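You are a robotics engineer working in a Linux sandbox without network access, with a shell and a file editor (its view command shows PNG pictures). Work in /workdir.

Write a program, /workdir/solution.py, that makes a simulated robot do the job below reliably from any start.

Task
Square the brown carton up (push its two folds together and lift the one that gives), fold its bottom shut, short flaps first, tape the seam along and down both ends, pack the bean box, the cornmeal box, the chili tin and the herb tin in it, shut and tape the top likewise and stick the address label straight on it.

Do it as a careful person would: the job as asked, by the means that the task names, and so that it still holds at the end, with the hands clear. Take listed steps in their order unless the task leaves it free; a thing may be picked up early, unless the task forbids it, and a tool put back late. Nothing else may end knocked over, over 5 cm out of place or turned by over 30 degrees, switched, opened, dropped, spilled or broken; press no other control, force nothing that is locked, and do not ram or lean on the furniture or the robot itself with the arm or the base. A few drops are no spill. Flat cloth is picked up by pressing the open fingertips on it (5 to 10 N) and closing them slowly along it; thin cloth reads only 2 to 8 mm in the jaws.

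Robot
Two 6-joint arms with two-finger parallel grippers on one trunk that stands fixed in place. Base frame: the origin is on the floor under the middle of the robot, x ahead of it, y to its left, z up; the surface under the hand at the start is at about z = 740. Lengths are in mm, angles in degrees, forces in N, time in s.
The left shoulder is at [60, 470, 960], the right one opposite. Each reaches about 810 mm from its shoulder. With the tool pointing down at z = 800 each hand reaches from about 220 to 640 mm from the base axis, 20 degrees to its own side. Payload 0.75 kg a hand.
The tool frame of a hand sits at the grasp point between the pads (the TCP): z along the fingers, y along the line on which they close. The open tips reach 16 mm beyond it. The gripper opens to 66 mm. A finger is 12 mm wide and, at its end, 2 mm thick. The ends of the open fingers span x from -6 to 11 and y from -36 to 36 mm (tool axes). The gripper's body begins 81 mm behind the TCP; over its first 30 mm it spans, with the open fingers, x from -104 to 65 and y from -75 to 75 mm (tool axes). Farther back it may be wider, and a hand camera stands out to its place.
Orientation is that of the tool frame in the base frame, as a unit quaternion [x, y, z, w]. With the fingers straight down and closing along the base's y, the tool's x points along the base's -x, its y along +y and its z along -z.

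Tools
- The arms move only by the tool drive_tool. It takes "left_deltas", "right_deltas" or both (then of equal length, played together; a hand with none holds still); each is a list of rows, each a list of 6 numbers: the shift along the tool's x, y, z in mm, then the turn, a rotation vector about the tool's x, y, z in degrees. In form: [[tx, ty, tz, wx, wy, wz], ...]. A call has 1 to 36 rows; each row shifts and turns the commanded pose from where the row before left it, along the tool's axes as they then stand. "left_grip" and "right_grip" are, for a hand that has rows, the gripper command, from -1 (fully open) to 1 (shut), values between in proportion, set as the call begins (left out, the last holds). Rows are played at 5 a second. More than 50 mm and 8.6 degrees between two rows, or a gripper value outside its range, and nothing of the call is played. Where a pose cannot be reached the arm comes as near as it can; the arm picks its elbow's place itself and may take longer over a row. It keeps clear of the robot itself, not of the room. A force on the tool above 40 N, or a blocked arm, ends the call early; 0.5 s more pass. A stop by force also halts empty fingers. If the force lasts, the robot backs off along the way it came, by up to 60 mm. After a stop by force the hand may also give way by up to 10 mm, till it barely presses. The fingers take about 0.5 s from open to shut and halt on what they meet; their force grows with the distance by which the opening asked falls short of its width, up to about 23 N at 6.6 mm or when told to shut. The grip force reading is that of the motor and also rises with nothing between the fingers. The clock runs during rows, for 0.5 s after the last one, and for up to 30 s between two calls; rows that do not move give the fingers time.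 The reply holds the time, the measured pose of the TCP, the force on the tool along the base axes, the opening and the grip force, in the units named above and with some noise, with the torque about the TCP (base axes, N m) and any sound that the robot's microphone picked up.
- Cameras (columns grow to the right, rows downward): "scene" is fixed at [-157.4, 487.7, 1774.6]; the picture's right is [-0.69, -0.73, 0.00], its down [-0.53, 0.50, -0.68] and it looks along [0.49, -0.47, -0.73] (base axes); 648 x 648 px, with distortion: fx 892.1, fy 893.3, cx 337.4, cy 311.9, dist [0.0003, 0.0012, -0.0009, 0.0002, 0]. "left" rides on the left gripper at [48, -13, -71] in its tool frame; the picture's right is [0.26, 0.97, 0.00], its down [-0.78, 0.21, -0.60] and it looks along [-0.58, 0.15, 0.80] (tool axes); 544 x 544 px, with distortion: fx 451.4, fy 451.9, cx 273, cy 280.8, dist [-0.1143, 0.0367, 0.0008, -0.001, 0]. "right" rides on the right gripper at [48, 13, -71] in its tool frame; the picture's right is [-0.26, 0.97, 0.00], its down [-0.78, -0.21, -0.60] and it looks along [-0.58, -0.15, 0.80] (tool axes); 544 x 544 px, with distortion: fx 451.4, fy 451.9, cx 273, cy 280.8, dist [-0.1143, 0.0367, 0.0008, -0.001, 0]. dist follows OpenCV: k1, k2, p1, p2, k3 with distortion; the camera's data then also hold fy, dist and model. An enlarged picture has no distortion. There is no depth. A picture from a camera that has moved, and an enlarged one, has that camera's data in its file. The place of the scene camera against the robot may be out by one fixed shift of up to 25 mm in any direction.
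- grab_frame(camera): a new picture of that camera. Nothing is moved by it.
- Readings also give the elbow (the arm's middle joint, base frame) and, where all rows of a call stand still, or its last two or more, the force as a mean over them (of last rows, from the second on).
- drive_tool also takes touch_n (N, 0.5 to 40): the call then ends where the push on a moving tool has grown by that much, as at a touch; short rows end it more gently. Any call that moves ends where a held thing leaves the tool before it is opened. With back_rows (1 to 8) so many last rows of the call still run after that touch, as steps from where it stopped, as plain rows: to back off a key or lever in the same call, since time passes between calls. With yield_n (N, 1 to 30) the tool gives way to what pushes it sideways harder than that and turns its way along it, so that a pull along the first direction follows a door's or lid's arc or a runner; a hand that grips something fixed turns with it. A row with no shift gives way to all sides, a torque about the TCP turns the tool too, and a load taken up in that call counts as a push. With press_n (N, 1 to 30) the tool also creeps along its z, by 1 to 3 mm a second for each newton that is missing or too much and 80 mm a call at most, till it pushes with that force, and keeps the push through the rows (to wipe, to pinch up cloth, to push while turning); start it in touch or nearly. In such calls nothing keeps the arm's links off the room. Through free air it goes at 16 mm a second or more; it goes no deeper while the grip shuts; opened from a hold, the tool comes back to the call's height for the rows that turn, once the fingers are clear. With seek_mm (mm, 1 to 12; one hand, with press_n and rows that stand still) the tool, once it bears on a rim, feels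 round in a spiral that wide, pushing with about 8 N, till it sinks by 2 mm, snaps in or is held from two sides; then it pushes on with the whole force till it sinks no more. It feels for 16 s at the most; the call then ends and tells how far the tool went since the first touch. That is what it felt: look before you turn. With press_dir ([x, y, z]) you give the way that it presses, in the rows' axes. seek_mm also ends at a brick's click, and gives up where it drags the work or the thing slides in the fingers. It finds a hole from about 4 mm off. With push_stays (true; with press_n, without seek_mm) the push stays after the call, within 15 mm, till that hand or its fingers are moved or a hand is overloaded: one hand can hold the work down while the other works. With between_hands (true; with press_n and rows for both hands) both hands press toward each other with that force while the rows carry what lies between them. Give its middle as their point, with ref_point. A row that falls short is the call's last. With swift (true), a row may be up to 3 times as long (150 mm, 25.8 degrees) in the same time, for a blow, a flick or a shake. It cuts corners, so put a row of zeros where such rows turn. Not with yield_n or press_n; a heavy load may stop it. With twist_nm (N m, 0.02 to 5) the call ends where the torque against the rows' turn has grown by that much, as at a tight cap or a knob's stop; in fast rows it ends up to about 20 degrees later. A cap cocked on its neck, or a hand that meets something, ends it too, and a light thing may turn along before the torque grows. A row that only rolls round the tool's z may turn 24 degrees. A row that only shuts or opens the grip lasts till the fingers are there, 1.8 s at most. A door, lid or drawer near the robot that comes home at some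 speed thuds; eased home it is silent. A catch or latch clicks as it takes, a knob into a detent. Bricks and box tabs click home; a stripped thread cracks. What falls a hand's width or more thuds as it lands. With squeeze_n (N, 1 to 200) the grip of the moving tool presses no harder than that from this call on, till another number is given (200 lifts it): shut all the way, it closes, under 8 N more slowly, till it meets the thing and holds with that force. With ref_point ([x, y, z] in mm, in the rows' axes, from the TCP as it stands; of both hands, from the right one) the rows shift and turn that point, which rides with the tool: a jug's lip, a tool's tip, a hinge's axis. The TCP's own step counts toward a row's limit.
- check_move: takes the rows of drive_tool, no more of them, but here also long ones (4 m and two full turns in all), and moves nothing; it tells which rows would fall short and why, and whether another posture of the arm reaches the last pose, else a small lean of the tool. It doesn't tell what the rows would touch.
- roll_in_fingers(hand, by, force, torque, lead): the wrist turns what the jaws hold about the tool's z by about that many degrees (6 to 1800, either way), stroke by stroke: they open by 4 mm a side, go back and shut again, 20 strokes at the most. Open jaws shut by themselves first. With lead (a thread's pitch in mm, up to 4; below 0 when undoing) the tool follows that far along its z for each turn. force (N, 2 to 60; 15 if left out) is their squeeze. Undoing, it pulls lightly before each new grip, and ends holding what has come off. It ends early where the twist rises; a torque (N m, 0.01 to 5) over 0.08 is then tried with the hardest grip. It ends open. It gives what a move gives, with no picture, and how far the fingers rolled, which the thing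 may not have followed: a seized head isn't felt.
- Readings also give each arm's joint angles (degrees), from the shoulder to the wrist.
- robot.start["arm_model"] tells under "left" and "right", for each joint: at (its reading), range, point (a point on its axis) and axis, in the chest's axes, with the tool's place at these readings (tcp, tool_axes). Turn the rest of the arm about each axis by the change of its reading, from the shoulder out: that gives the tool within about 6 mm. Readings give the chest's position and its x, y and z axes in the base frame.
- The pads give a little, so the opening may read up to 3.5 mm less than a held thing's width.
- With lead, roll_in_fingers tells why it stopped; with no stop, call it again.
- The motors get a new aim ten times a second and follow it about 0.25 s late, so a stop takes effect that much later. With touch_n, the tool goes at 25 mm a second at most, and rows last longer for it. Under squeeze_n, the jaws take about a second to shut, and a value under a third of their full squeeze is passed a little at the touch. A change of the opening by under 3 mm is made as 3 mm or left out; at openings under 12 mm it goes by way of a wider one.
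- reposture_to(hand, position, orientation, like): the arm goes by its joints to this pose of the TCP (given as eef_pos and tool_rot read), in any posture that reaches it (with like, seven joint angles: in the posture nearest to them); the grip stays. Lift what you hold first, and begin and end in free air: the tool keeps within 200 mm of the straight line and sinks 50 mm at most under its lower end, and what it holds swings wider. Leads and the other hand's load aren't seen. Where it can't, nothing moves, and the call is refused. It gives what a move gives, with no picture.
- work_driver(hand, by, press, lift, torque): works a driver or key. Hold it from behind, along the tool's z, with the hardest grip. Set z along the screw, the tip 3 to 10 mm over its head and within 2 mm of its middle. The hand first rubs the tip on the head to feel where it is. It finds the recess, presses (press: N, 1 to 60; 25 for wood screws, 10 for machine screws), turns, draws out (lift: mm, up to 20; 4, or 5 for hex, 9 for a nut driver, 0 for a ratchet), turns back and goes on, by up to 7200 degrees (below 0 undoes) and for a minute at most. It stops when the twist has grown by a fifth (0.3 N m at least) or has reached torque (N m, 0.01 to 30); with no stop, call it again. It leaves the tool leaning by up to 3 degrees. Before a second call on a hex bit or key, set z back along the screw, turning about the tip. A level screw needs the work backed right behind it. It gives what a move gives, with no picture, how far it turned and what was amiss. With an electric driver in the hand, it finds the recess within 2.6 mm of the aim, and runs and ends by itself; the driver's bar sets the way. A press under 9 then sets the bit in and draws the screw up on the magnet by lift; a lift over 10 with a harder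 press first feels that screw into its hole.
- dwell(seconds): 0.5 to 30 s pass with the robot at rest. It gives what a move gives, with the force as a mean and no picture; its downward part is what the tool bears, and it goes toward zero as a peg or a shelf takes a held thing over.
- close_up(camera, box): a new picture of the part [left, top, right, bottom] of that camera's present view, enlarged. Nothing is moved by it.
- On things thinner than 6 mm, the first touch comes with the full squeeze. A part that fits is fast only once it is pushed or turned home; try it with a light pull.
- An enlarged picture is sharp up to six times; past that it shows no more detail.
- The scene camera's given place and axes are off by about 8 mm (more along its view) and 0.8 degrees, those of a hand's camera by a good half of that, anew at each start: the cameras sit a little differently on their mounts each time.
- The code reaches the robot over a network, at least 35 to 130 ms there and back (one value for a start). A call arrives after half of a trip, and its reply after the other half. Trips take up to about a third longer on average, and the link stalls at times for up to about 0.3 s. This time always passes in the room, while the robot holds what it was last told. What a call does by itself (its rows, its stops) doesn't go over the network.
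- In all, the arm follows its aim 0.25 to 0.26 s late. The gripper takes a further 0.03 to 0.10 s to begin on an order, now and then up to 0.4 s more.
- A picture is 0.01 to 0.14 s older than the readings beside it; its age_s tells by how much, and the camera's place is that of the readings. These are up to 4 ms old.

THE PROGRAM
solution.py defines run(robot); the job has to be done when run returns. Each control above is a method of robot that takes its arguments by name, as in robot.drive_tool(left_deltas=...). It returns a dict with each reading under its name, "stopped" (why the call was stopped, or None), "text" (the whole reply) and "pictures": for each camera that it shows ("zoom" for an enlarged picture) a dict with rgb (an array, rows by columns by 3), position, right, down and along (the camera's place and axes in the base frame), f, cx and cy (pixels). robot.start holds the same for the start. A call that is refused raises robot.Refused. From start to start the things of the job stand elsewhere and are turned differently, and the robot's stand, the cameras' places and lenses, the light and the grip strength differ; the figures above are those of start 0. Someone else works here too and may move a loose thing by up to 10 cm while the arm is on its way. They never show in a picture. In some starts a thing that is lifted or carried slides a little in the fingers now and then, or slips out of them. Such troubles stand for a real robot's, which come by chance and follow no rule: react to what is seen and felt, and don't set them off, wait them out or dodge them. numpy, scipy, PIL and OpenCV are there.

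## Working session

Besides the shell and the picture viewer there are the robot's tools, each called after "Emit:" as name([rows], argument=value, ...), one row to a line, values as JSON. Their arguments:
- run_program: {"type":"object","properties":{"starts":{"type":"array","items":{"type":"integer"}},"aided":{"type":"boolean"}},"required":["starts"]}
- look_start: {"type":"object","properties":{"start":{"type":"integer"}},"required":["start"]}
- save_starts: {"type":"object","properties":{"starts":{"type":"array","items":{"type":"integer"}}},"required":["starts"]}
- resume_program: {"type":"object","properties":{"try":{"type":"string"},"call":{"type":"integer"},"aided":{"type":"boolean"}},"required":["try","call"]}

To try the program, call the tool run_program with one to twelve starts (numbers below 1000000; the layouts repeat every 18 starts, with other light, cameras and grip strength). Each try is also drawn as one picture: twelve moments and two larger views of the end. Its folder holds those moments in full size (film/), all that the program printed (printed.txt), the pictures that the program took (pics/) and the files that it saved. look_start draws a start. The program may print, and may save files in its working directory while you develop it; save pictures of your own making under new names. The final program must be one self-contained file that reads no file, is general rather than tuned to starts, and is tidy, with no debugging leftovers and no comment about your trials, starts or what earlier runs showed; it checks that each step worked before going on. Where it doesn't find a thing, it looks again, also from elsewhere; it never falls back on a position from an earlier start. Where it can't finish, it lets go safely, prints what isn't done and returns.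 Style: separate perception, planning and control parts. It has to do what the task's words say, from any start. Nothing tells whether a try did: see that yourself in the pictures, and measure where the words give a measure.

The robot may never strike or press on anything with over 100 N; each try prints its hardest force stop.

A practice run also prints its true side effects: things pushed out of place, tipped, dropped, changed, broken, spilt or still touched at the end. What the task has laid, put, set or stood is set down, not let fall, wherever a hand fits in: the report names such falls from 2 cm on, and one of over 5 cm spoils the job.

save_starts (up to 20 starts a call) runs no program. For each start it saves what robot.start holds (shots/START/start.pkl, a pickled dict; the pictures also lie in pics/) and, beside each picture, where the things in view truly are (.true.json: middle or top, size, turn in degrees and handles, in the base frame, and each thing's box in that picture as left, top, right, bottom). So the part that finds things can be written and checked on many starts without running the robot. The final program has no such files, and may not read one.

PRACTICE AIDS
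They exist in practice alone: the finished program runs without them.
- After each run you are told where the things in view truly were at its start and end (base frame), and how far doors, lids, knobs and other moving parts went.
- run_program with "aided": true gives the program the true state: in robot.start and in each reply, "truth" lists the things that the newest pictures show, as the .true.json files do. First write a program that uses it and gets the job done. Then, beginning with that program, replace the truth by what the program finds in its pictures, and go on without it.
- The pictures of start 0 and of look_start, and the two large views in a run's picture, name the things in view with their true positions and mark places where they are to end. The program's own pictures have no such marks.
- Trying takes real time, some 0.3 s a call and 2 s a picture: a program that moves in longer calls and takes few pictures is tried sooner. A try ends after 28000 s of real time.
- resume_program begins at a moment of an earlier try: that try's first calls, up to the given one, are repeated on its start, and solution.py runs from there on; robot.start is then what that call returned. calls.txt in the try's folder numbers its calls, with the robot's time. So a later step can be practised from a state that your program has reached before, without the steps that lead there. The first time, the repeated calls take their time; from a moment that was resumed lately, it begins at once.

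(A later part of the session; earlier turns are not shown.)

```bash
cd /workdir; cat parts/00_head.py parts/10_geometry.py parts/20_arm.py parts/30_things.py
```

```text
"""Squares a carton up, tapes its bottom, packs it, tapes its top and labels it.

The file has five parts: geometry, models (of the arms and of the things), perception, planning and control; the
job that uses them comes last. Lengths are in mm, angles in degrees and forces in N, all in the base frame.
"""
import itertools
from collections import namedtuple

import cv2
import numpy as np
from scipy import ndimage, sparse
from scipy.sparse.csgraph import dijkstra
from scipy.spatial.transform import Rotation


class Trouble(Exception):
    """A step did not go as planned."""
# ======================================================================================================================
# Geometry
# ======================================================================================================================

X, Y, Z = np.eye(3)


def vec(*parts):
    return np.array(parts, float)


def norm(v):
    return np.linalg.norm(v, axis=-1)


def unit(v):
    v = np.asarray(v, float)
    return v / np.maximum(norm(v), 1e-12)[..., None]


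def sind(angle):
    return np.sin(np.radians(angle))


def cosd(angle):
    return np.cos(np.radians(angle))


def heading(v):
    return np.degrees(np.arctan2(v[1], v[0]))


def wrap(angle, period=360.0):
    return (angle + period / 2) % period - period / 2


def rot(axis, angle):
    """Rotation matrix about a unit axis; one for each angle where several are given."""
    x, y, z = axis
    skew = np.array([[0, -z, y], [z, 0, -x], [-y, x, 0]])
    angle = np.asarray(angle, float)[..., None, None]
    return np.eye(3) + sind(angle) * skew + (1 - cosd(angle)) * (skew @ skew)


def rotvec(matrix):
    return Rotation.from_matrix(matrix).as_rotvec(degrees=True)


def from_rotvec(v):
    return rot(unit(v), norm(v))


def axes(z, x=None, y=None):
    """The rotation with this z whose x (or y) lies nearest to the hint."""
    z = unit(z)
    x = np.cross(y, z) if x is None else np.asarray(x, float)
    x = unit(x - z * (x @ z))
    return np.stack([x, np.cross(z, x), z], 1)


def lean(toward, angle):
    """Straight down, swung by an angle toward a level direction."""
    return unit(toward) * sind(angle) - Z * cosd(angle)


class Pose:
    """A rigid frame with origin p and axes R. With @ it carries another frame, or points, into its parent's axes."""

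    def __init__(self, p=(0, 0, 0), R=None):
        self.p = np.array(p, float)
        self.R = np.eye(3) if R is None else np.array(R, float)

    def __matmul__(self, other):
        if isinstance(other, Pose):
            return Pose(self.p + self.R @ other.p, self.R @ other.R)
        return np.asarray(other, float) @ self.R.T + self.p

    x = property(lambda self: self.R[:, 0])
    y = property(lambda self: self.R[:, 1])
    z = property(lambda self: self.R[:, 2])
    yaw = property(lambda self: heading(self.x))

    def inv(self):
        return Pose(-self.R.T @ self.p, self.R.T)

    def moved(self, shift):
        return Pose(self.p + shift, self.R)

    def ahead(self, distance):
        return self.moved(self.z * distance)

    def turned(self, axis, angle, about=None):
        about = self.p if about is None else about
        turn = rot(axis, angle)
        return Pose(about + turn @ (self.p - about), turn @ self.R)

    def blend(self, other, share):
        return Pose(self.p + share * (other.p - self.p), self.R @ from_rotvec(share * rotvec(self.R.T @ other.R)))

    def gap(self, other):
        """The distance and the angle to another frame."""
        cosine = (np.sum(self.R * other.R) - 1) / 2
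        return norm(other.p - self.p), np.degrees(np.arccos(np.clip(cosine, -1, 1)))


def level(x, y, z, yaw=0.0):
    return Pose((x, y, z), rot(Z, yaw))


def nudge(six):
    """The frame for a shift and a rotation vector."""
    return Pose(six[:3], from_rotvec(six[3:6]))


class Box:
    """A block between two corners in a frame."""

    def __init__(self, frame, low, high):
        self.pose = frame @ Pose((vec(*low) + high) / 2)
        self.half = np.abs(vec(*high) - low) / 2

    def distance(self, points):
        """How far points lie outside; negative inside."""
        beyond = np.abs((points - self.pose.p) @ self.pose.R) - self.half
        return norm(np.maximum(beyond, 0)) + np.minimum(beyond.max(-1), 0)

    def corners(self):
        return self.pose @ (np.array(list(itertools.product((-1, 1), repeat=3))) * self.half)

    def balls(self, size=18):
        """Rows of centre and radius that fill the block."""
        radius = min(size, max(self.half.min(), 6))
        spans = [np.linspace(-s, s, int(np.ceil(s / radius)) + 1) for s in np.maximum(self.half - radius, 0)]
        centres = self.pose @ np.array(list(itertools.product(*spans)))
        return np.c_[centres, np.full(len(centres), 1.15 * radius)]
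# ======================================================================================================================
# Models: the arms
# ======================================================================================================================

HANDS = ("left", "right")
SIDE = {"left": 1, "right": -1}
OTHER = {"left": "right", "right": "left"}
JOINT_RANGE = np.array([[-175, 175], [-104, 70], [2, 178], [-175, 175], [-105, 126], [-175, 175]], float)
FULL_OPENING = 66.0
FINGERTIP = vec(2.5, 0, 16)
FINGER_SLOPE = 0.293


class Chain:
    """Kinematics of one arm. Joint angles are the six that move, from the shoulder to the wrist."""

    UPPER, FORE, TOOL, CRANK = 305.9, 300.0, 200.0, 11.3

    def __init__(self, hand):
        self.sense = -SIDE[hand]
        self.shoulder = vec(60, 470 * SIDE[hand], 960)

    def links(self, q):
        """Elbow, wrist, tool point, tool axes and joint axes, for one posture or an array of them."""
        q = np.moveaxis(np.asarray(q, float), -1, 0)
        base = rot(Z, self.sense * q[0])
        fore = base @ rot(Y, q[1] + q[2] - 90)
        bent = fore @ rot(X, self.sense * q[3]) @ rot(Y, q[4])
        tool = bent @ rot(X, self.sense * q[5]) @ rot(Y, 90)
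        elbow = self.shoulder + (base @ rot(Y, q[1] + self.CRANK))[..., 2] * self.UPPER
        wrist = elbow + fore[..., 0] * self.FORE
        spins = [self.sense * base[..., 2], base[..., 1], base[..., 1],
                 self.sense * fore[..., 0], bent[..., 1], self.sense * bent[..., 0]]
        return elbow, wrist, wrist + tool[..., 2] * self.TOOL, tool, spins

    def pose(self, q):
        return Pose(*self.links(q)[2:4])

    def solve(self, pose, bend=1):
        """The elbow-up posture for a tool pose with the wrist bent one way; None out of reach."""
        span = pose.p - pose.z * self.TOOL - self.shoulder
        length = norm(span)
        if not 60 < length < self.UPPER + self.FORE - 1:
            return None
        slant = np.degrees(np.arccos(span[2] / length))
        upper, fore = (np.degrees(np.arccos((a * a + length ** 2 - b * b) / (2 * a * length)))
                       for a, b in ((self.UPPER, self.FORE), (self.FORE, self.UPPER)))
        m = (rot(Z, heading(span)) @ rot(Y, slant + fore - 90)).T @ pose.R @ rot(Y, -90)
        wrist = np.degrees([self.sense * np.arctan2(bend * m[1, 0], -bend * m[2, 0]),
                            bend * np.arccos(np.clip(m[0, 0], -1, 1)),
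                            self.sense * np.arctan2(bend * m[0, 1], bend * m[0, 2])])
        return vec(self.sense * heading(span), slant - upper - self.CRANK, upper + fore + self.CRANK, *wrist)

    def torques(self, q, force, point):
        """Joint torques (N m) of a force on the hand."""
        elbow, wrist, _, _, spins = self.links(q)
        pivots = np.array([self.shoulder, self.shoulder, elbow, wrist, wrist, wrist])
        return np.sum(np.cross(point - pivots, force) * spins, 1) / 1000

    def own_weight(self, q):
        """Joint torques (N m) of the arm's own weight."""
        elbow, wrist, point, tool, _ = self.links(q)
        masses = ((7.8, self.shoulder + 0.68 * (elbow - self.shoulder), 2), (7.2, elbow + 0.7 * (wrist - elbow), 3),
                  (7.4, point + tool @ vec(-10, 0, -115), 6))
        return sum(self.torques(q, -weight * Z, at) * (np.arange(6) < joints) for weight, at, joints in masses)

    def balls(self, q, tool_balls):
        """Centres (postures, balls, 3) and radii of balls that cover the arm and what rides on the tool."""
        elbow, wrist, point, tool, _ = self.links(np.atleast_2d(q))
        centres = [self.shoulder + share * (elbow - self.shoulder) for share in (0.55, 0.8, 1.0)]
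        centres += [elbow + share * (wrist - elbow) for share in np.linspace(0.15, 1, 7)]
        riding = point[:, None] + tool_balls[:, :3] @ tool.transpose(0, 2, 1)
        return np.concatenate([np.stack(centres, 1), riding], 1), np.r_[[48] * 3, [40] * 7, tool_balls[:, 3]]


def slack(q):
    """Degrees to the nearest joint limit, or to the straight wrist where the arm loses a freedom."""
    if q is None:
        return -np.inf
    return min((q - JOINT_RANGE[:, 0]).min(), (JOINT_RANGE[:, 1] - q).min(), abs(q[4]) - 6, q[2] - 20)


def gripper_balls(hand, opening):
    """Rows of centre and radius, in tool axes, that cover the gripper."""
    finger = [(2.5 + side * x, y, z, radius) for side in (-1, 1) for x, y, z, radius in
              ((3, 2, 12, 4), (5, 3, 3, 6), (7, 5, -9, 8), (10, 8, -24, 10), (13, 11, -42, 13), (8, 10, -61, 13))]
    balls = [(x, side * (y + opening / 2), z, radius) for x, y, z, radius in finger for side in (-1, 1)]
    balls += [(0, y, -81, 17) for y in np.linspace(-60, 60, 7)]
    balls += [(48, -13 * SIDE[hand], -80, 19), (30, -8 * SIDE[hand], -92, 18), (-82, 0, -117, 28), (-48, 0, -125, 20),
              (-5, 0, -112, 33), (-5, 0, -148, 35)]
    return np.array(balls, float)


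def camera_mount(hand):
    """The nominal frame of a hand's camera in tool axes."""
    side = SIDE[hand]
    return Pose((48, -13 * side, -71), axes((-0.58, 0.15 * side, 0.80), x=(0.26 * side, 0.97, 0)))
# ======================================================================================================================
# Models: the things
# ======================================================================================================================

TABLE = 740.0
BASE = Pose()
FIXTURES = [Box(BASE, (150, -1200, 0), (1200, 1200, TABLE)), Box(BASE, (-500, -700, 0), (185, 700, 830))]

FAR, LEFT, NEAR, RIGHT = range(4)
CARD, HALF_LENGTH, HALF_WIDTH, WALL, FLAP = 3.5, 110.0, 75.0, 101.0, 75.5
TAPE_CELLS = 17


class Carton:
    """The carton as panels. Its frame sits amid the rim that is worked on, z out of that end and x along the seam.

    corner is the angle between the walls (90 when square); upper and lower are the flaps' angles at that end and at
    the other one, 0 in line with their walls and 90 shut.
    """

    def __init__(self, pose, corner=90.0, upper=(0, 0, 0, 0), lower=(0, 0, 0, 0)):
        self.pose, self.corner, self.upper, self.lower = pose, corner, vec(*upper), vec(*lower)

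    @classmethod
    def lying(cls, spot, corner):
        """On a long wall, whose middle and long edge the level frame spot gives, its bottom flaps toward -x."""
        middle = vec(-WALL / 2, -HALF_WIDTH * cosd(corner), CARD + HALF_WIDTH * sind(corner))
        return cls(spot @ Pose(middle, axes(-X, x=Y)), corner)

    @classmethod
    def standing(cls, spot, corner, upper, upright):
        """On its shut bottom, or else on its top flaps, over the level frame spot."""
        height = WALL + (CARD / 2 if upright else FLAP)
        return cls(spot @ Pose(Z * height), corner, upper, [90 * upright] * 4)

    def wall(self, side):
        """The frame amid a wall's upper hinge: y along it, x outward. Also the wall's half length and its inset."""
        across = vec(cosd(self.corner), sind(self.corner), 0)
        out, middle, half, inset = ((np.cross(across, Z), X * HALF_LENGTH, HALF_WIDTH, CARD) if side in (FAR, NEAR)
                                    else (Y, across * HALF_WIDTH, HALF_LENGTH, 0))
        sign = 1 if side in (FAR, LEFT) else -1
        return self.pose @ Pose(sign * (middle + out * CARD / 2) - Z * inset, axes(Z, x=sign * out)), half, inset

    def hinge(self, side):
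        return self.wall(side)[0]

    def flap(self, side, angle=None):
        frame, half, inset = self.wall(side)
        turn = Pose(R=rot(Y, -(self.upper[side] if angle is None else angle)))
        half -= 3 if inset else 1
        return Box(frame @ turn, (-CARD / 2, -half, 0), (CARD / 2, half, FLAP))

    def body(self):
        """The walls, and the lower flaps with them."""
        panels = []
        for side in range(4):
            frame, half, inset = self.wall(side)
            depth = WALL - 2 * inset
            panels.append(Box(frame, (-CARD / 2, -half, -depth), (CARD / 2, half, 0)))
            half -= 3 if inset else 1
            panels.append(Box(frame @ Pose(-Z * depth, rot(Y, self.lower[side])), (-CARD / 2, -half, -FLAP),
                              (CARD / 2, half, 0)))
        return panels

    def blocks(self, without=()):
        return self.body() + [self.flap(side) for side in range(4) if side not in without]

    def with_flaps(self, angles):
        """The same carton with the upper flaps of a dict at other angles."""
        return Carton(self.pose, self.corner, [angles.get(side, self.upper[side]) for side in range(4)], self.lower)


def rectangle(x, y, z, middle=(0, 0)):
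    """Points round a level rectangle of these half sides."""
    along, across = np.arange(-x, x, 1.0), np.arange(-y, y, 1.0)
    sides = [(t, y) for t in along] + [(-t, -y) for t in along] + [(x, -t) for t in across] + [(-x, t) for t in across]
    return np.c_[np.add(sides, middle), np.full(len(sides), z)]


def circle(radius, z, middle=(0, 0), count=90):
    angles = np.linspace(0, 360, count, endpoint=False)
    return np.c_[middle[0] + radius * cosd(angles), middle[1] + radius * sind(angles), np.full(count, z)]


# A kind of loose thing, in a level frame on the table: blocks that hold it, the marks of its top (tint, weight,
# points), the turn after which it looks the same, the cell that it is sought with and the least score of a find.
Kind = namedtuple("Kind", "blocks marks period cell least")
GOODS_HEIGHT, GOODS_WIDTH, LABEL_HEIGHT, GUN_HEIGHT = 40.0, 50.0, 75.5, 29.0


def goods_kind(hue, length):
    """A box or, as long as it is wide, a tin: a white top in a coloured frame."""
    def ring(inset):
        if length == GOODS_WIDTH:
            return circle(GOODS_WIDTH / 2 - inset, GOODS_HEIGHT)
        return rectangle(length / 2 - inset, GOODS_WIDTH / 2 - inset, GOODS_HEIGHT)

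    marks = [(hue, 1, ring(1.5)), (hue, -0.8, ring(5.5)), ("bright", 0.6, ring(5.5)), ("bright", -0.6, ring(1.5))]
    block = (-length / 2, -GOODS_WIDTH / 2, 0), (length / 2, GOODS_WIDTH / 2, GOODS_HEIGHT)
    return Kind([block], marks, 0 if length == GOODS_WIDTH else 180, 2.5, 0.3)


GOODS = {"bean box": goods_kind("blue", 105), "cornmeal box": goods_kind("yellow", 105),
         "chili tin": goods_kind("red", 50), "herb tin": goods_kind("green", 50)}

# The label on its feeder: the frame lies under the label's middle, x from its free end toward the feeder.
LABEL = Kind([((-36, -61, 0), (87, 61, LABEL_HEIGHT)), ((-57, -38, LABEL_HEIGHT - 4), (0, 38, LABEL_HEIGHT))],
             [("bright", 1, rectangle(55, 36, LABEL_HEIGHT)), ("bright", -0.7, rectangle(59, 40, LABEL_HEIGHT)),
              ("bright", -0.6, rectangle(46, 49, LABEL_HEIGHT, (26, 0))[46 + 46:])], 360, 3.0, 0.3)

# The tape gun on its side: the frame lies under the roller, x from the handle toward the roller, y toward the roll.
HANDLE, ROLL = (-230, 32.6), (-108.5, 58)
GUN = Kind([((-295, 21, 13), (-165, 44, 45)), ((-165, 3, 0), (-53, 113, 58)), ((-60, -12, 0), (12, 45, 58))],
           [("red", 1, rectangle(62, 8, 45, HANDLE)), ("red", -0.5, rectangle(68, 14, 45, HANDLE)),
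            ("red", 1, circle(33, 56, ROLL)), ("red", -1, circle(41, 56, ROLL))], 360, 4.0, 0.6)

# The flat carton, in the frame of Carton.lying.
FLAT = Kind([((-126, -262, 0), (126, 112, 12))],
            [("brown", 1, rectangle(120, 180, 8, (0, -75))), ("brown", -1, rectangle(133, 192, 8, (0, -75)))], 180, 6.0, 0.4)


def blocks_of(kind, spot):
    return [Box(spot, low, high) for low, high in kind.blocks]
```

```bash
cd /workdir; cat parts/40_views.py parts/45_finding.py parts/50_routes.py
```

```text
# ======================================================================================================================
# Perception: pictures, and the calibration of arms and cameras from them
# ======================================================================================================================

class View:
    """A hand camera's picture, freed of distortion, with the posture that it was taken in."""

    HUES = {"brown": (5, 0.42, 0.8), "yellow": (17, 0.7, 4), "red": (-24, 0.55, 1.5), "blue": (183, 0.6, 1.5),
            "green": (130, 0.3, 1)}

    def __init__(self, picture, hand, joints, opening):
        self.hand, self.joints, self.opening = hand, joints, opening
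        self.focal = vec(picture["f"], picture.get("fy", picture["f"]))
        self.centre = vec(picture["cx"], picture["cy"])
        matrix = np.array([[self.focal[0], 0, self.centre[0]], [0, self.focal[1], self.centre[1]], [0, 0, 1]])
        self.rgb = cv2.undistort(np.ascontiguousarray(picture["rgb"]), matrix, vec(*picture.get("dist", [0] * 5)))
        self.size, self.cast, self.tints = len(self.rgb), np.zeros(2), {}
        camera = Pose(picture["position"], axes(picture["along"], x=picture["right"]))
        self.on_tool = Chain(hand).pose(joints).inv() @ camera
        self.place(Chain(hand).pose(joints), Pose(), 3)

    def place(self, tool, mount, margin=1):
        """Sets the camera's frame from the tool's, and marks what the fingers leave open."""
        self.pose = tool @ self.on_tool @ mount
        self.open = np.ones(self.rgb.shape[:2], np.float32)
        for side in (-1, 1):
            finger = [(x + sign * margin, side * (self.opening / 2 + y), z + margin) for xs, ys, z in
                      (((-5, 11), (-margin, 4), 17), ((-27, 27), (-margin, 23), -42), ((-20, 20), (-margin, 25), -60))
                      for x, sign in zip(xs, (-1, 1)) for y in ys]
            self.fill(self.open, tool @ finger, 0)

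    def camera(self, chain, offsets, mount):
        return chain.pose(self.joints + offsets) @ self.on_tool @ mount

    def chroma(self):
        """Warmth and greenness of each pixel, less the camera's cast."""
        red, green, blue = np.moveaxis(np.log(cv2.GaussianBlur(self.rgb.astype(np.float32), (0, 0), 0.7) + 8), 2, 0)
        return np.stack([red - blue, green - (red + blue) / 2], 2) - self.cast

    def tint(self, name):
        """How much of a hue, or of brightness, each pixel has, from 0 to 1."""
        if name not in self.tints:
            if name == "bright":
                strength = self.rgb.min(2) / np.percentile(self.rgb.min(2), 99)
            else:
                angle, full, purity = self.HUES[name]
                along, across = np.moveaxis(self.chroma() @ rot(Z, angle)[:2, :2], 2, 0)
                strength = (along - purity * np.abs(across)) / full
            self.tints[name] = np.clip(strength, 0, 1).astype(np.float32)
        return self.tints[name]

    def project(self, points):
        local = (np.asarray(points) - self.pose.p) @ self.pose.R
        return local[..., :2] / np.maximum(local[..., 2:], 5) * self.focal + self.centre

    def rays(self, pixels):
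        flat = (np.asarray(pixels, float) - self.centre) / self.focal
        return unit(np.concatenate([flat, np.ones_like(flat[..., :1])], -1) @ self.pose.R.T)

    def at_height(self, pixels, z):
        rays = self.rays(pixels)
        return self.pose.p + rays * (z - self.pose.p[2]) / np.minimum(rays[..., 2:], -1e-3)

    def fill(self, image, points, value=1):
        """Paints the convex hull of points into an image of any scale."""
        scale = len(image) / self.size
        pixels = np.clip((self.project(points) + 0.5) * scale - 0.5, -3000, 3000)
        cv2.fillConvexPoly(image, cv2.convexHull(np.round(pixels * 8).astype(np.int32)), value, shift=3)

    def sample(self, image, pixels):
        """An image's values at pixels; 0 outside it."""
        return ndimage.map_coordinates(image, [pixels[..., 1], pixels[..., 0]], order=1, output=float)

    def sees(self, points):
        return self.sample(self.open, self.project(points)) > 0.99


def feature_tracks(views):
    """Marks seen in three views or more: arrays of view number, mark number and place on the unit image plane."""
    sift, places, looks = cv2.SIFT_create(1200, contrastThreshold=0.02, enable_precise_upscale=True), [], []
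    for view in views:
        keys, found = sift.detectAndCompute(cv2.cvtColor(view.rgb, cv2.COLOR_RGB2GRAY), view.open.astype(np.uint8))
        found = np.ones((0, 128), np.float32) if found is None else found
        places.append((np.reshape([key.pt for key in keys], (-1, 2)) - view.centre) / view.focal)
        looks.append(np.sqrt(found / found.sum(1, keepdims=True)))
    pairs = []
    for a, b in itertools.combinations([n for n in range(len(views)) if len(places[n]) > 20], 2):
        likeness = looks[a] @ looks[b].T
        i, j = np.arange(len(likeness)), likeness.argmax(1)
        best, mutual = likeness[i, j], likeness.argmax(0)[j] == i
        likeness[i, j] = 0
        rays = [unit(np.c_[places[n][k], np.ones(len(k))] @ views[n].pose.R.T) for n, k in ((a, i), (b, j))]
        plane = unit(np.cross(views[b].pose.p - views[a].pose.p, rays[0]))
        keep = mutual & (1 - best < 0.65 * (1 - likeness.max(1))) & (np.abs(np.sum(plane * rays[1], 1)) < 0.2)
        i, j = i[keep], j[keep]
        if len(i) >= 12:
            inliers = cv2.findEssentialMat(places[a][i], places[b][j], np.eye(3), cv2.USAC_MAGSAC, 0.999, 0.003)[1]
            if inliers is not None and inliers.sum() >= 12:
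                pairs.append((a, b, i[inliers[:, 0] > 0], j[inliers[:, 0] > 0]))
    track_of = {}
    for a, b, first, second in sorted(pairs, key=lambda pair: -len(pair[2])):
        for i, j in zip(first, second):
            one, two = track_of.setdefault((a, i), {a: i}), track_of.setdefault((b, j), {b: j})
            if not one.keys() & two.keys():
                one.update(two)
                track_of.update({member: one for member in two.items()})
    tracks = {id(track): track for track in track_of.values() if len(track) >= 3}.values()
    rows = np.reshape([(n, mark, *places[n][k]) for mark, track in enumerate(tracks) for n, k in track.items()], (-1, 4))
    return rows[:, 0].astype(int), rows[:, 1].astype(int), rows[:, 2:]


def summed(groups, values, count):
    total = np.zeros((count,) + values.shape[1:])
    np.add.at(total, groups, values)
    return total


def meeting_points(origins, rays, groups):
    """For each group of rays the point nearest to them all."""
    across = np.eye(3) - rays[:, :, None] * rays[:, None]
    count = groups.max() + 1
    return np.linalg.solve(summed(groups, across, count) + 1e-9 * np.eye(3),
                           summed(groups, across @ origins[..., None], count))[..., 0]


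def calibrate(views):
    """Bundle adjustment for each arm's six joint offsets and the six errors of its camera's mount.

    Gives these by hand, the marks that were placed well, and how many of them each view shows.
    """
    seen_in, marks, places = feature_tracks(views)
    if len(marks) < 300:
        raise Trouble("too few marks are in view to calibrate the arms")
    shared, count, total = 12 * len(HANDS), len(views), marks.max() + 1
    spread = np.r_[np.tile([1.2, 0.7, 0.7, 2.5, 1, 4, 4, 4, 6, 0.4, 0.4, 0.4], len(HANDS)), np.tile([0.5] * 3 + [0.08] * 3, count)]
    state, points = np.zeros(len(spread)), None
    owned = [np.r_[12 * HANDS.index(view.hand) + np.arange(12), shared + 6 * n + np.arange(6)]
             for n, view in enumerate(views)]

    def camera(view, x):
        return view.camera(Chain(view.hand), x[:6], nudge(x[6:12])) @ nudge(x[12:])

    for stage, scale in enumerate(np.repeat([30, 15, 8, 4, 2, 1], 3)):
        poses = [camera(view, state[own]) for view, own in zip(views, owned)]
        if stage % 3 == 0:
            effect = np.zeros((count, 6, len(state)))
            for n, (view, own, pose) in enumerate(zip(views, owned, poses)):
                for k, change in zip(own, np.eye(18) * 0.01):
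                    moved = camera(view, state[own] + change)
                    effect[n, :, k] = np.r_[moved.p - pose.p, np.radians(rotvec(moved.R @ pose.R.T))] / 0.01
            effect = effect.reshape(6 * count, -1)
        turns, origins = np.array([pose.R for pose in poses])[seen_in], np.array([pose.p for pose in poses])[seen_in]
        if stage in (0, 3, 6):
            points = meeting_points(origins, unit(np.einsum("nij,nj->ni", turns, np.c_[places, np.ones(len(places))])), marks)
        reach = points[marks] - origins
        local = np.einsum("nji,nj->ni", turns, reach)
        depth = np.maximum(local[:, 2:], 50)
        miss = (local[:, :2] / depth - places) * views[0].focal
        root = (1 + (norm(miss) / scale) ** 2)[:, None, None] ** -0.5
        lens = np.concatenate([np.tile(np.eye(2), (len(depth), 1, 1)), -(local[:, :2] / depth)[..., None]], 2)
        by_point = root * (lens * (views[0].focal / depth)[..., None]) @ turns.transpose(0, 2, 1)
        by_camera = np.concatenate([-by_point, np.cross(by_point, reach[:, None])], 2)
        rows = np.arange(len(marks) + 1)
        cameras = sparse.bsr_matrix((by_camera, seen_in, rows), shape=(2 * len(marks), 6 * count))
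        structure = sparse.bsr_matrix((by_point, marks, rows), shape=(2 * len(marks), 3 * total))
        blocks = np.linalg.inv(summed(marks, by_point.transpose(0, 2, 1) @ by_point, total) + 1e-4 * np.eye(3))
        inverse = sparse.bsr_matrix((blocks, np.arange(total), np.arange(total + 1)))
        cross, weighted = cameras.T @ structure, (root[..., 0] * miss).ravel()
        reduced = (cameras.T @ cameras - cross @ inverse @ cross.T).toarray()
        slope = cameras.T @ weighted - cross @ (inverse @ (structure.T @ weighted))
        step = -np.linalg.solve(effect.T @ reduced @ effect + np.diag(spread ** -2), effect.T @ slope + state / spread ** 2)
        points = points - (inverse @ (structure.T @ weighted + cross.T @ (effect @ step))).reshape(-1, 3)
        state += step
    good = norm(miss) < 1.5
    found = {hand: (state[12 * n:12 * n + 6], nudge(state[12 * n + 6:12 * n + 12])) for n, hand in enumerate(HANDS)}
    return found, points[np.bincount(marks[good], minlength=total) >= 3], np.bincount(seen_in[good], minlength=count)
# ======================================================================================================================
# Perception: finding the things
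# ======================================================================================================================

def plan_picture(views, tint, grid):
    """The mean of a tint over the views that see each point of a level grid; near and steep views count most."""
    total, weights = np.zeros(grid.shape[:2]), np.full(grid.shape[:2], 1e-12)
    for view in views:
        pixels, reach = view.project(grid), view.pose.p - grid
        weight = (view.sample(view.open, pixels) > 0.99) * (reach[..., 2] / np.sum(reach ** 2, -1)) ** 2
        total += weight * view.sample(view.tint(tint), pixels)
        weights += weight
    return (total / weights).astype(np.float32)


def slide(views, marks, about, span, turns, cell):
    """Slides a pattern of marks over the plan near a level frame; gives the frame where it fits best and its score."""
    size = int(max(norm(points[:, :2]).max() for _, _, points in marks) / cell) + 1
    ticks = cell * np.arange(-size - int(span / cell), size + int(span / cell) + 1)
    grid = about.p + np.stack(np.meshgrid(ticks, ticks, [0], indexing="ij"), -1)[:, :, 0]
    layers = {(tint, points[0, 2]) for tint, _, points in marks}
    plans = {(tint, z): cv2.GaussianBlur(plan_picture(views, tint, grid + Z * z), (0, 0), 0.7) for tint, z in layers}
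    best = -np.inf, about
    for turn in turns:
        kernels = {layer: np.zeros((2 * size + 1,) * 2, np.float32) for layer in layers}
        for tint, weight, points in marks:
            cells = np.round(points @ rot(Z, about.yaw + turn).T / cell).astype(int) + size
            np.add.at(kernels[tint, points[0, 2]], (cells[:, 0], cells[:, 1]), weight / len(points))
        scores = sum(cv2.filter2D(plans[layer], -1, kernels[layer]) for layer in layers)[size:-size, size:-size]
        i, j = np.unravel_index(scores.argmax(), scores.shape)
        if scores[i, j] > best[0]:
            best = float(scores[i, j]), level(*grid[size + i, size + j], about.yaw + turn)
    return best[::-1]


def find(views, kind, about, span, swing=180):
    """Where a thing of a kind stands within span of a level frame; None if it is not seen there."""
    reach = max(norm(points[:, :2]).max() for _, _, points in kind.marks)
    swing, step = min(swing, kind.period / 2), np.degrees(kind.cell / reach)
    spot, _ = slide(views, kind.marks, about, span, np.arange(-swing, swing + step, 1.5 * step), kind.cell)
    turns = np.linspace(-1, 1, 13) * step if kind.period else [0]
    spot, score = slide(views, kind.marks, spot, 1.5 * kind.cell, turns, max(0.7, kind.cell / 5))
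    find.score = score
    return spot if score > kind.least else None


def outline(view, solids):
    """Points on the outer outline of convex solids, as mixes of their corners, with their pixels and outward normals."""
    mask, pixels, first, rows = np.zeros((view.size,) * 2, np.float32), view.project(np.vstack(solids)), 0, []
    for corners in solids:
        view.fill(mask, corners)
        ring = first + cv2.convexHull(pixels[first:first + len(corners)].astype(np.float32), returnPoints=False)[:, 0]
        for a, b in zip(ring, np.roll(ring, -1)):
            count = int(min(norm(pixels[b] - pixels[a]), 900) / 9 + 0.5)
            rows += [(a, b, (k + 0.5) / count) for k in range(count)]
        first += len(corners)
    a, b, share = np.reshape(rows, (-1, 3)).T
    a, b, corner = a.astype(int), b.astype(int), np.eye(first)
    mix = corner[a] * (1 - share[:, None]) + corner[b] * share[:, None]
    places, normals = view.project(mix @ np.vstack(solids)), unit((pixels[b] - pixels[a])[:, ::-1] * (1, -1))
    keep = np.ones(len(places), bool)
    for out in (-5, 2, 6):
        probe = places + out * normals
        keep &= (view.sample(view.open, probe) > 0.99) & ((view.sample(mask, probe) < 0.5) | (out < 0))
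    return mix[keep], places[keep], normals[keep]


def edge_offsets(view, tint, places, normals, reach):
    """How far along each normal the tint ends; nan where it shows no edge within reach."""
    steps = np.arange(-reach - 4, reach + 5)
    pixels = places[:, None] + steps[:, None] * normals[:, None]
    profile = view.sample(view.tint(tint), pixels)
    drop = -ndimage.gaussian_filter1d(profile, 1.3, order=1) * (view.sample(view.open, pixels + 4 * normals[:, None]) > 0.99)
    peak = 4 + np.argmax((drop * np.exp(-0.5 * (steps / reach) ** 2))[:, 4:-4], 1)
    before, top, after = (drop[np.arange(len(drop)), peak + k] for k in (-1, 0, 1))
    fine = (after - before) / np.maximum(2 * (2 * top - before - after), 1e-6)
    return np.where((top > 0.06) & (top >= np.maximum(before, after)), steps[peak] + fine, np.nan)


def fit_outline(views, tint, model, guess, spread, reaches=(28, 20, 14, 9, 6, 4, 3, 3)):
    """Bends a model's outline onto the edges of a tint.

    model gives the solids for some values; these start from guess and are known to about spread.
    Gives the values, how uncertain they remain, and the share of the outline that lies on an edge.
    """
    guess, spread = vec(*guess), vec(*spread)
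    values = guess.copy()
    for reach in reaches:
        solids = model(values)
        nudged = [np.vstack(model(values + 0.01 * change)) for change in np.diag(spread)]
        slopes, misses = [], []
        for view in views:
            mix, places, normals = outline(view, solids)
            misses.append(edge_offsets(view, tint, places, normals, reach))
            slopes.append(np.stack([np.sum((view.project(mix @ c) - places) * normals, 1) / 0.01 for c in nudged], 1))
        slopes, misses = np.vstack(slopes), np.concatenate(misses)
        found, step, scale = np.isfinite(misses), np.zeros(len(values)), reach / 4
        misses = np.nan_to_num(misses)
        for _ in range(4):
            weights = found / (1 + ((misses - slopes @ step) / scale) ** 2) / (12 * scale ** 2)
            normal = slopes.T @ (weights[:, None] * slopes) + np.eye(len(values))
            step = np.linalg.solve(normal, slopes.T @ (weights * misses) + (guess - values) / spread)
        values += step * spread
    agreeing = np.sum(found & (np.abs(misses - slopes @ step) < 2)) / max(len(misses), 30)
    return values, spread * np.sqrt(np.diag(np.linalg.inv(normal))), agreeing


def find_leaflet(points):
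    """A block round the upright sheet that most of the high marks beyond the things lie on."""
    high = points[(points[:, 2] > TABLE + 15) & (points[:, 0] > 560) & (points[:, 0] < 950)]
    trios = high[np.random.default_rng(0).integers(len(high), size=(300, 3))]
    normals = unit(np.cross(trios[:, 1] - trios[:, 0], trios[:, 2] - trios[:, 0]))
    near = np.abs(normals @ high.T - np.sum(normals * trios[:, 0], 1)[:, None]) < 3
    sheet = high[near[np.argmax(near.sum(1) * (np.abs(normals[:, 0]) > 0.5))]]
    back = np.linalg.svd(sheet - sheet.mean(0), full_matrices=False)[2][2]
    back *= np.sign(back[0])
    frame = Pose(sheet.mean(0), axes(Z - back * back[2], x=back))
    local = frame.inv() @ sheet
    return Box(frame, local.min(0) - (0, 45, 120), local.max(0) + (120, 45, 30))
# ======================================================================================================================
# Planning: room for the arms
# ======================================================================================================================

class Space:
    """The free room of one arm among blocks and beside the other arm."""

    MARGIN = 22.0

    def __init__(self, arm, blocks, other=None, opening=None):
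        self.arm, self.blocks = arm, blocks
        self.tool = arm.tool_balls(opening)
        self.other = None if other is None else other.chain.balls(other.q, other.tool_balls())

    def clearances(self, postures):
        centres, radii = self.arm.chain.balls(postures, self.tool)
        room = np.min([block.distance(centres) for block in self.blocks], 0)
        if self.other is not None:
            others, sizes = self.other[0][0], self.other[1]
            squares = np.sum(centres ** 2, -1)[..., None] + np.sum(others ** 2, -1) - 2 * centres @ others.T
            room = np.minimum(room, (np.sqrt(np.maximum(squares, 0)) - sizes - 8).min(-1))
        return (room - radii).min(-1)

    def rate(self, poses, enough=MARGIN):
        """How well a run of tool poses can be done: the least of clearance and joint slack, capped at enough."""
        postures = [self.arm.chain.solve(pose) for pose in poses]
        least = min(map(slack, postures))
        if least < 0 or np.abs(np.diff(postures, axis=0)).max(initial=0) > 100:
            return -1000.0
        reach = min(200 - q[2] for q in postures), min(q[2] - 22 for q in postures)
        return min(enough, 3 * least, 3 * min(reach), self.clearances(postures).min())

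    def route(self, goal):
        """Postures to go through, by the joints, from the arm's aim to a goal posture."""
        start, chain = self.arm.q, self.arm.chain
        ends = self.clearances([start, goal])
        nodes = [start, goal]
        for q, rise, back in itertools.product((start, goal), (0, 40, 110, 200), (0, 60)):
            nodes.append(chain.solve(chain.pose(q).ahead(-back).moved(Z * rise)) if rise or back else None)
        chance = np.random.default_rng(0)
        for _ in range(4):
            for share in chance.random(25):
                nodes.append(start + share * (goal - start) + chance.normal(size=6) * (22, 18, 18, 30, 22, 35) - 18 * np.eye(6)[1])
            nodes = nodes[:2] + [q for q in nodes[2:] if slack(q) > 2 and q[4] > 0]
            way = self.search(np.array(nodes), ends)
            if way is not None:
                return way
        raise Trouble(f"no free way for the {self.arm.hand} arm")

    def search(self, nodes, ends):
        """The shortest chain of free legs from the first node to the second, testing legs only as they are needed."""
        weights = vec(8, 8, 7, 3, 3.5, 1.5)
        lengths = norm((nodes[:, None] - nodes) * weights)

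        def free(postures):
            away = norm((postures[:, None] - nodes[:2]) * weights)
            return self.clearances(postures) >= np.minimum(self.MARGIN, (ends - 2 + 0.08 * away).min(1))

        usable = free(nodes)
        costs, passed = (lengths + 60) * np.outer(usable, usable), set()
        for _ in range(150):
            total, before = dijkstra(costs, indices=1, return_predecessors=True)
            if not np.isfinite(total[0]):
                return None
            way = [0]
            while way[-1] != 1:
                way.append(before[way[-1]])
            for a, b in zip(way, way[1:]):
                if (a, b) not in passed and not free(np.linspace(nodes[a], nodes[b], int(lengths[a, b] / 16) + 2)).all():
                    costs[a, b] = costs[b, a] = 0
                    break
                passed.add((a, b))
            else:
                return list(nodes[way[1:]])
        return None
```

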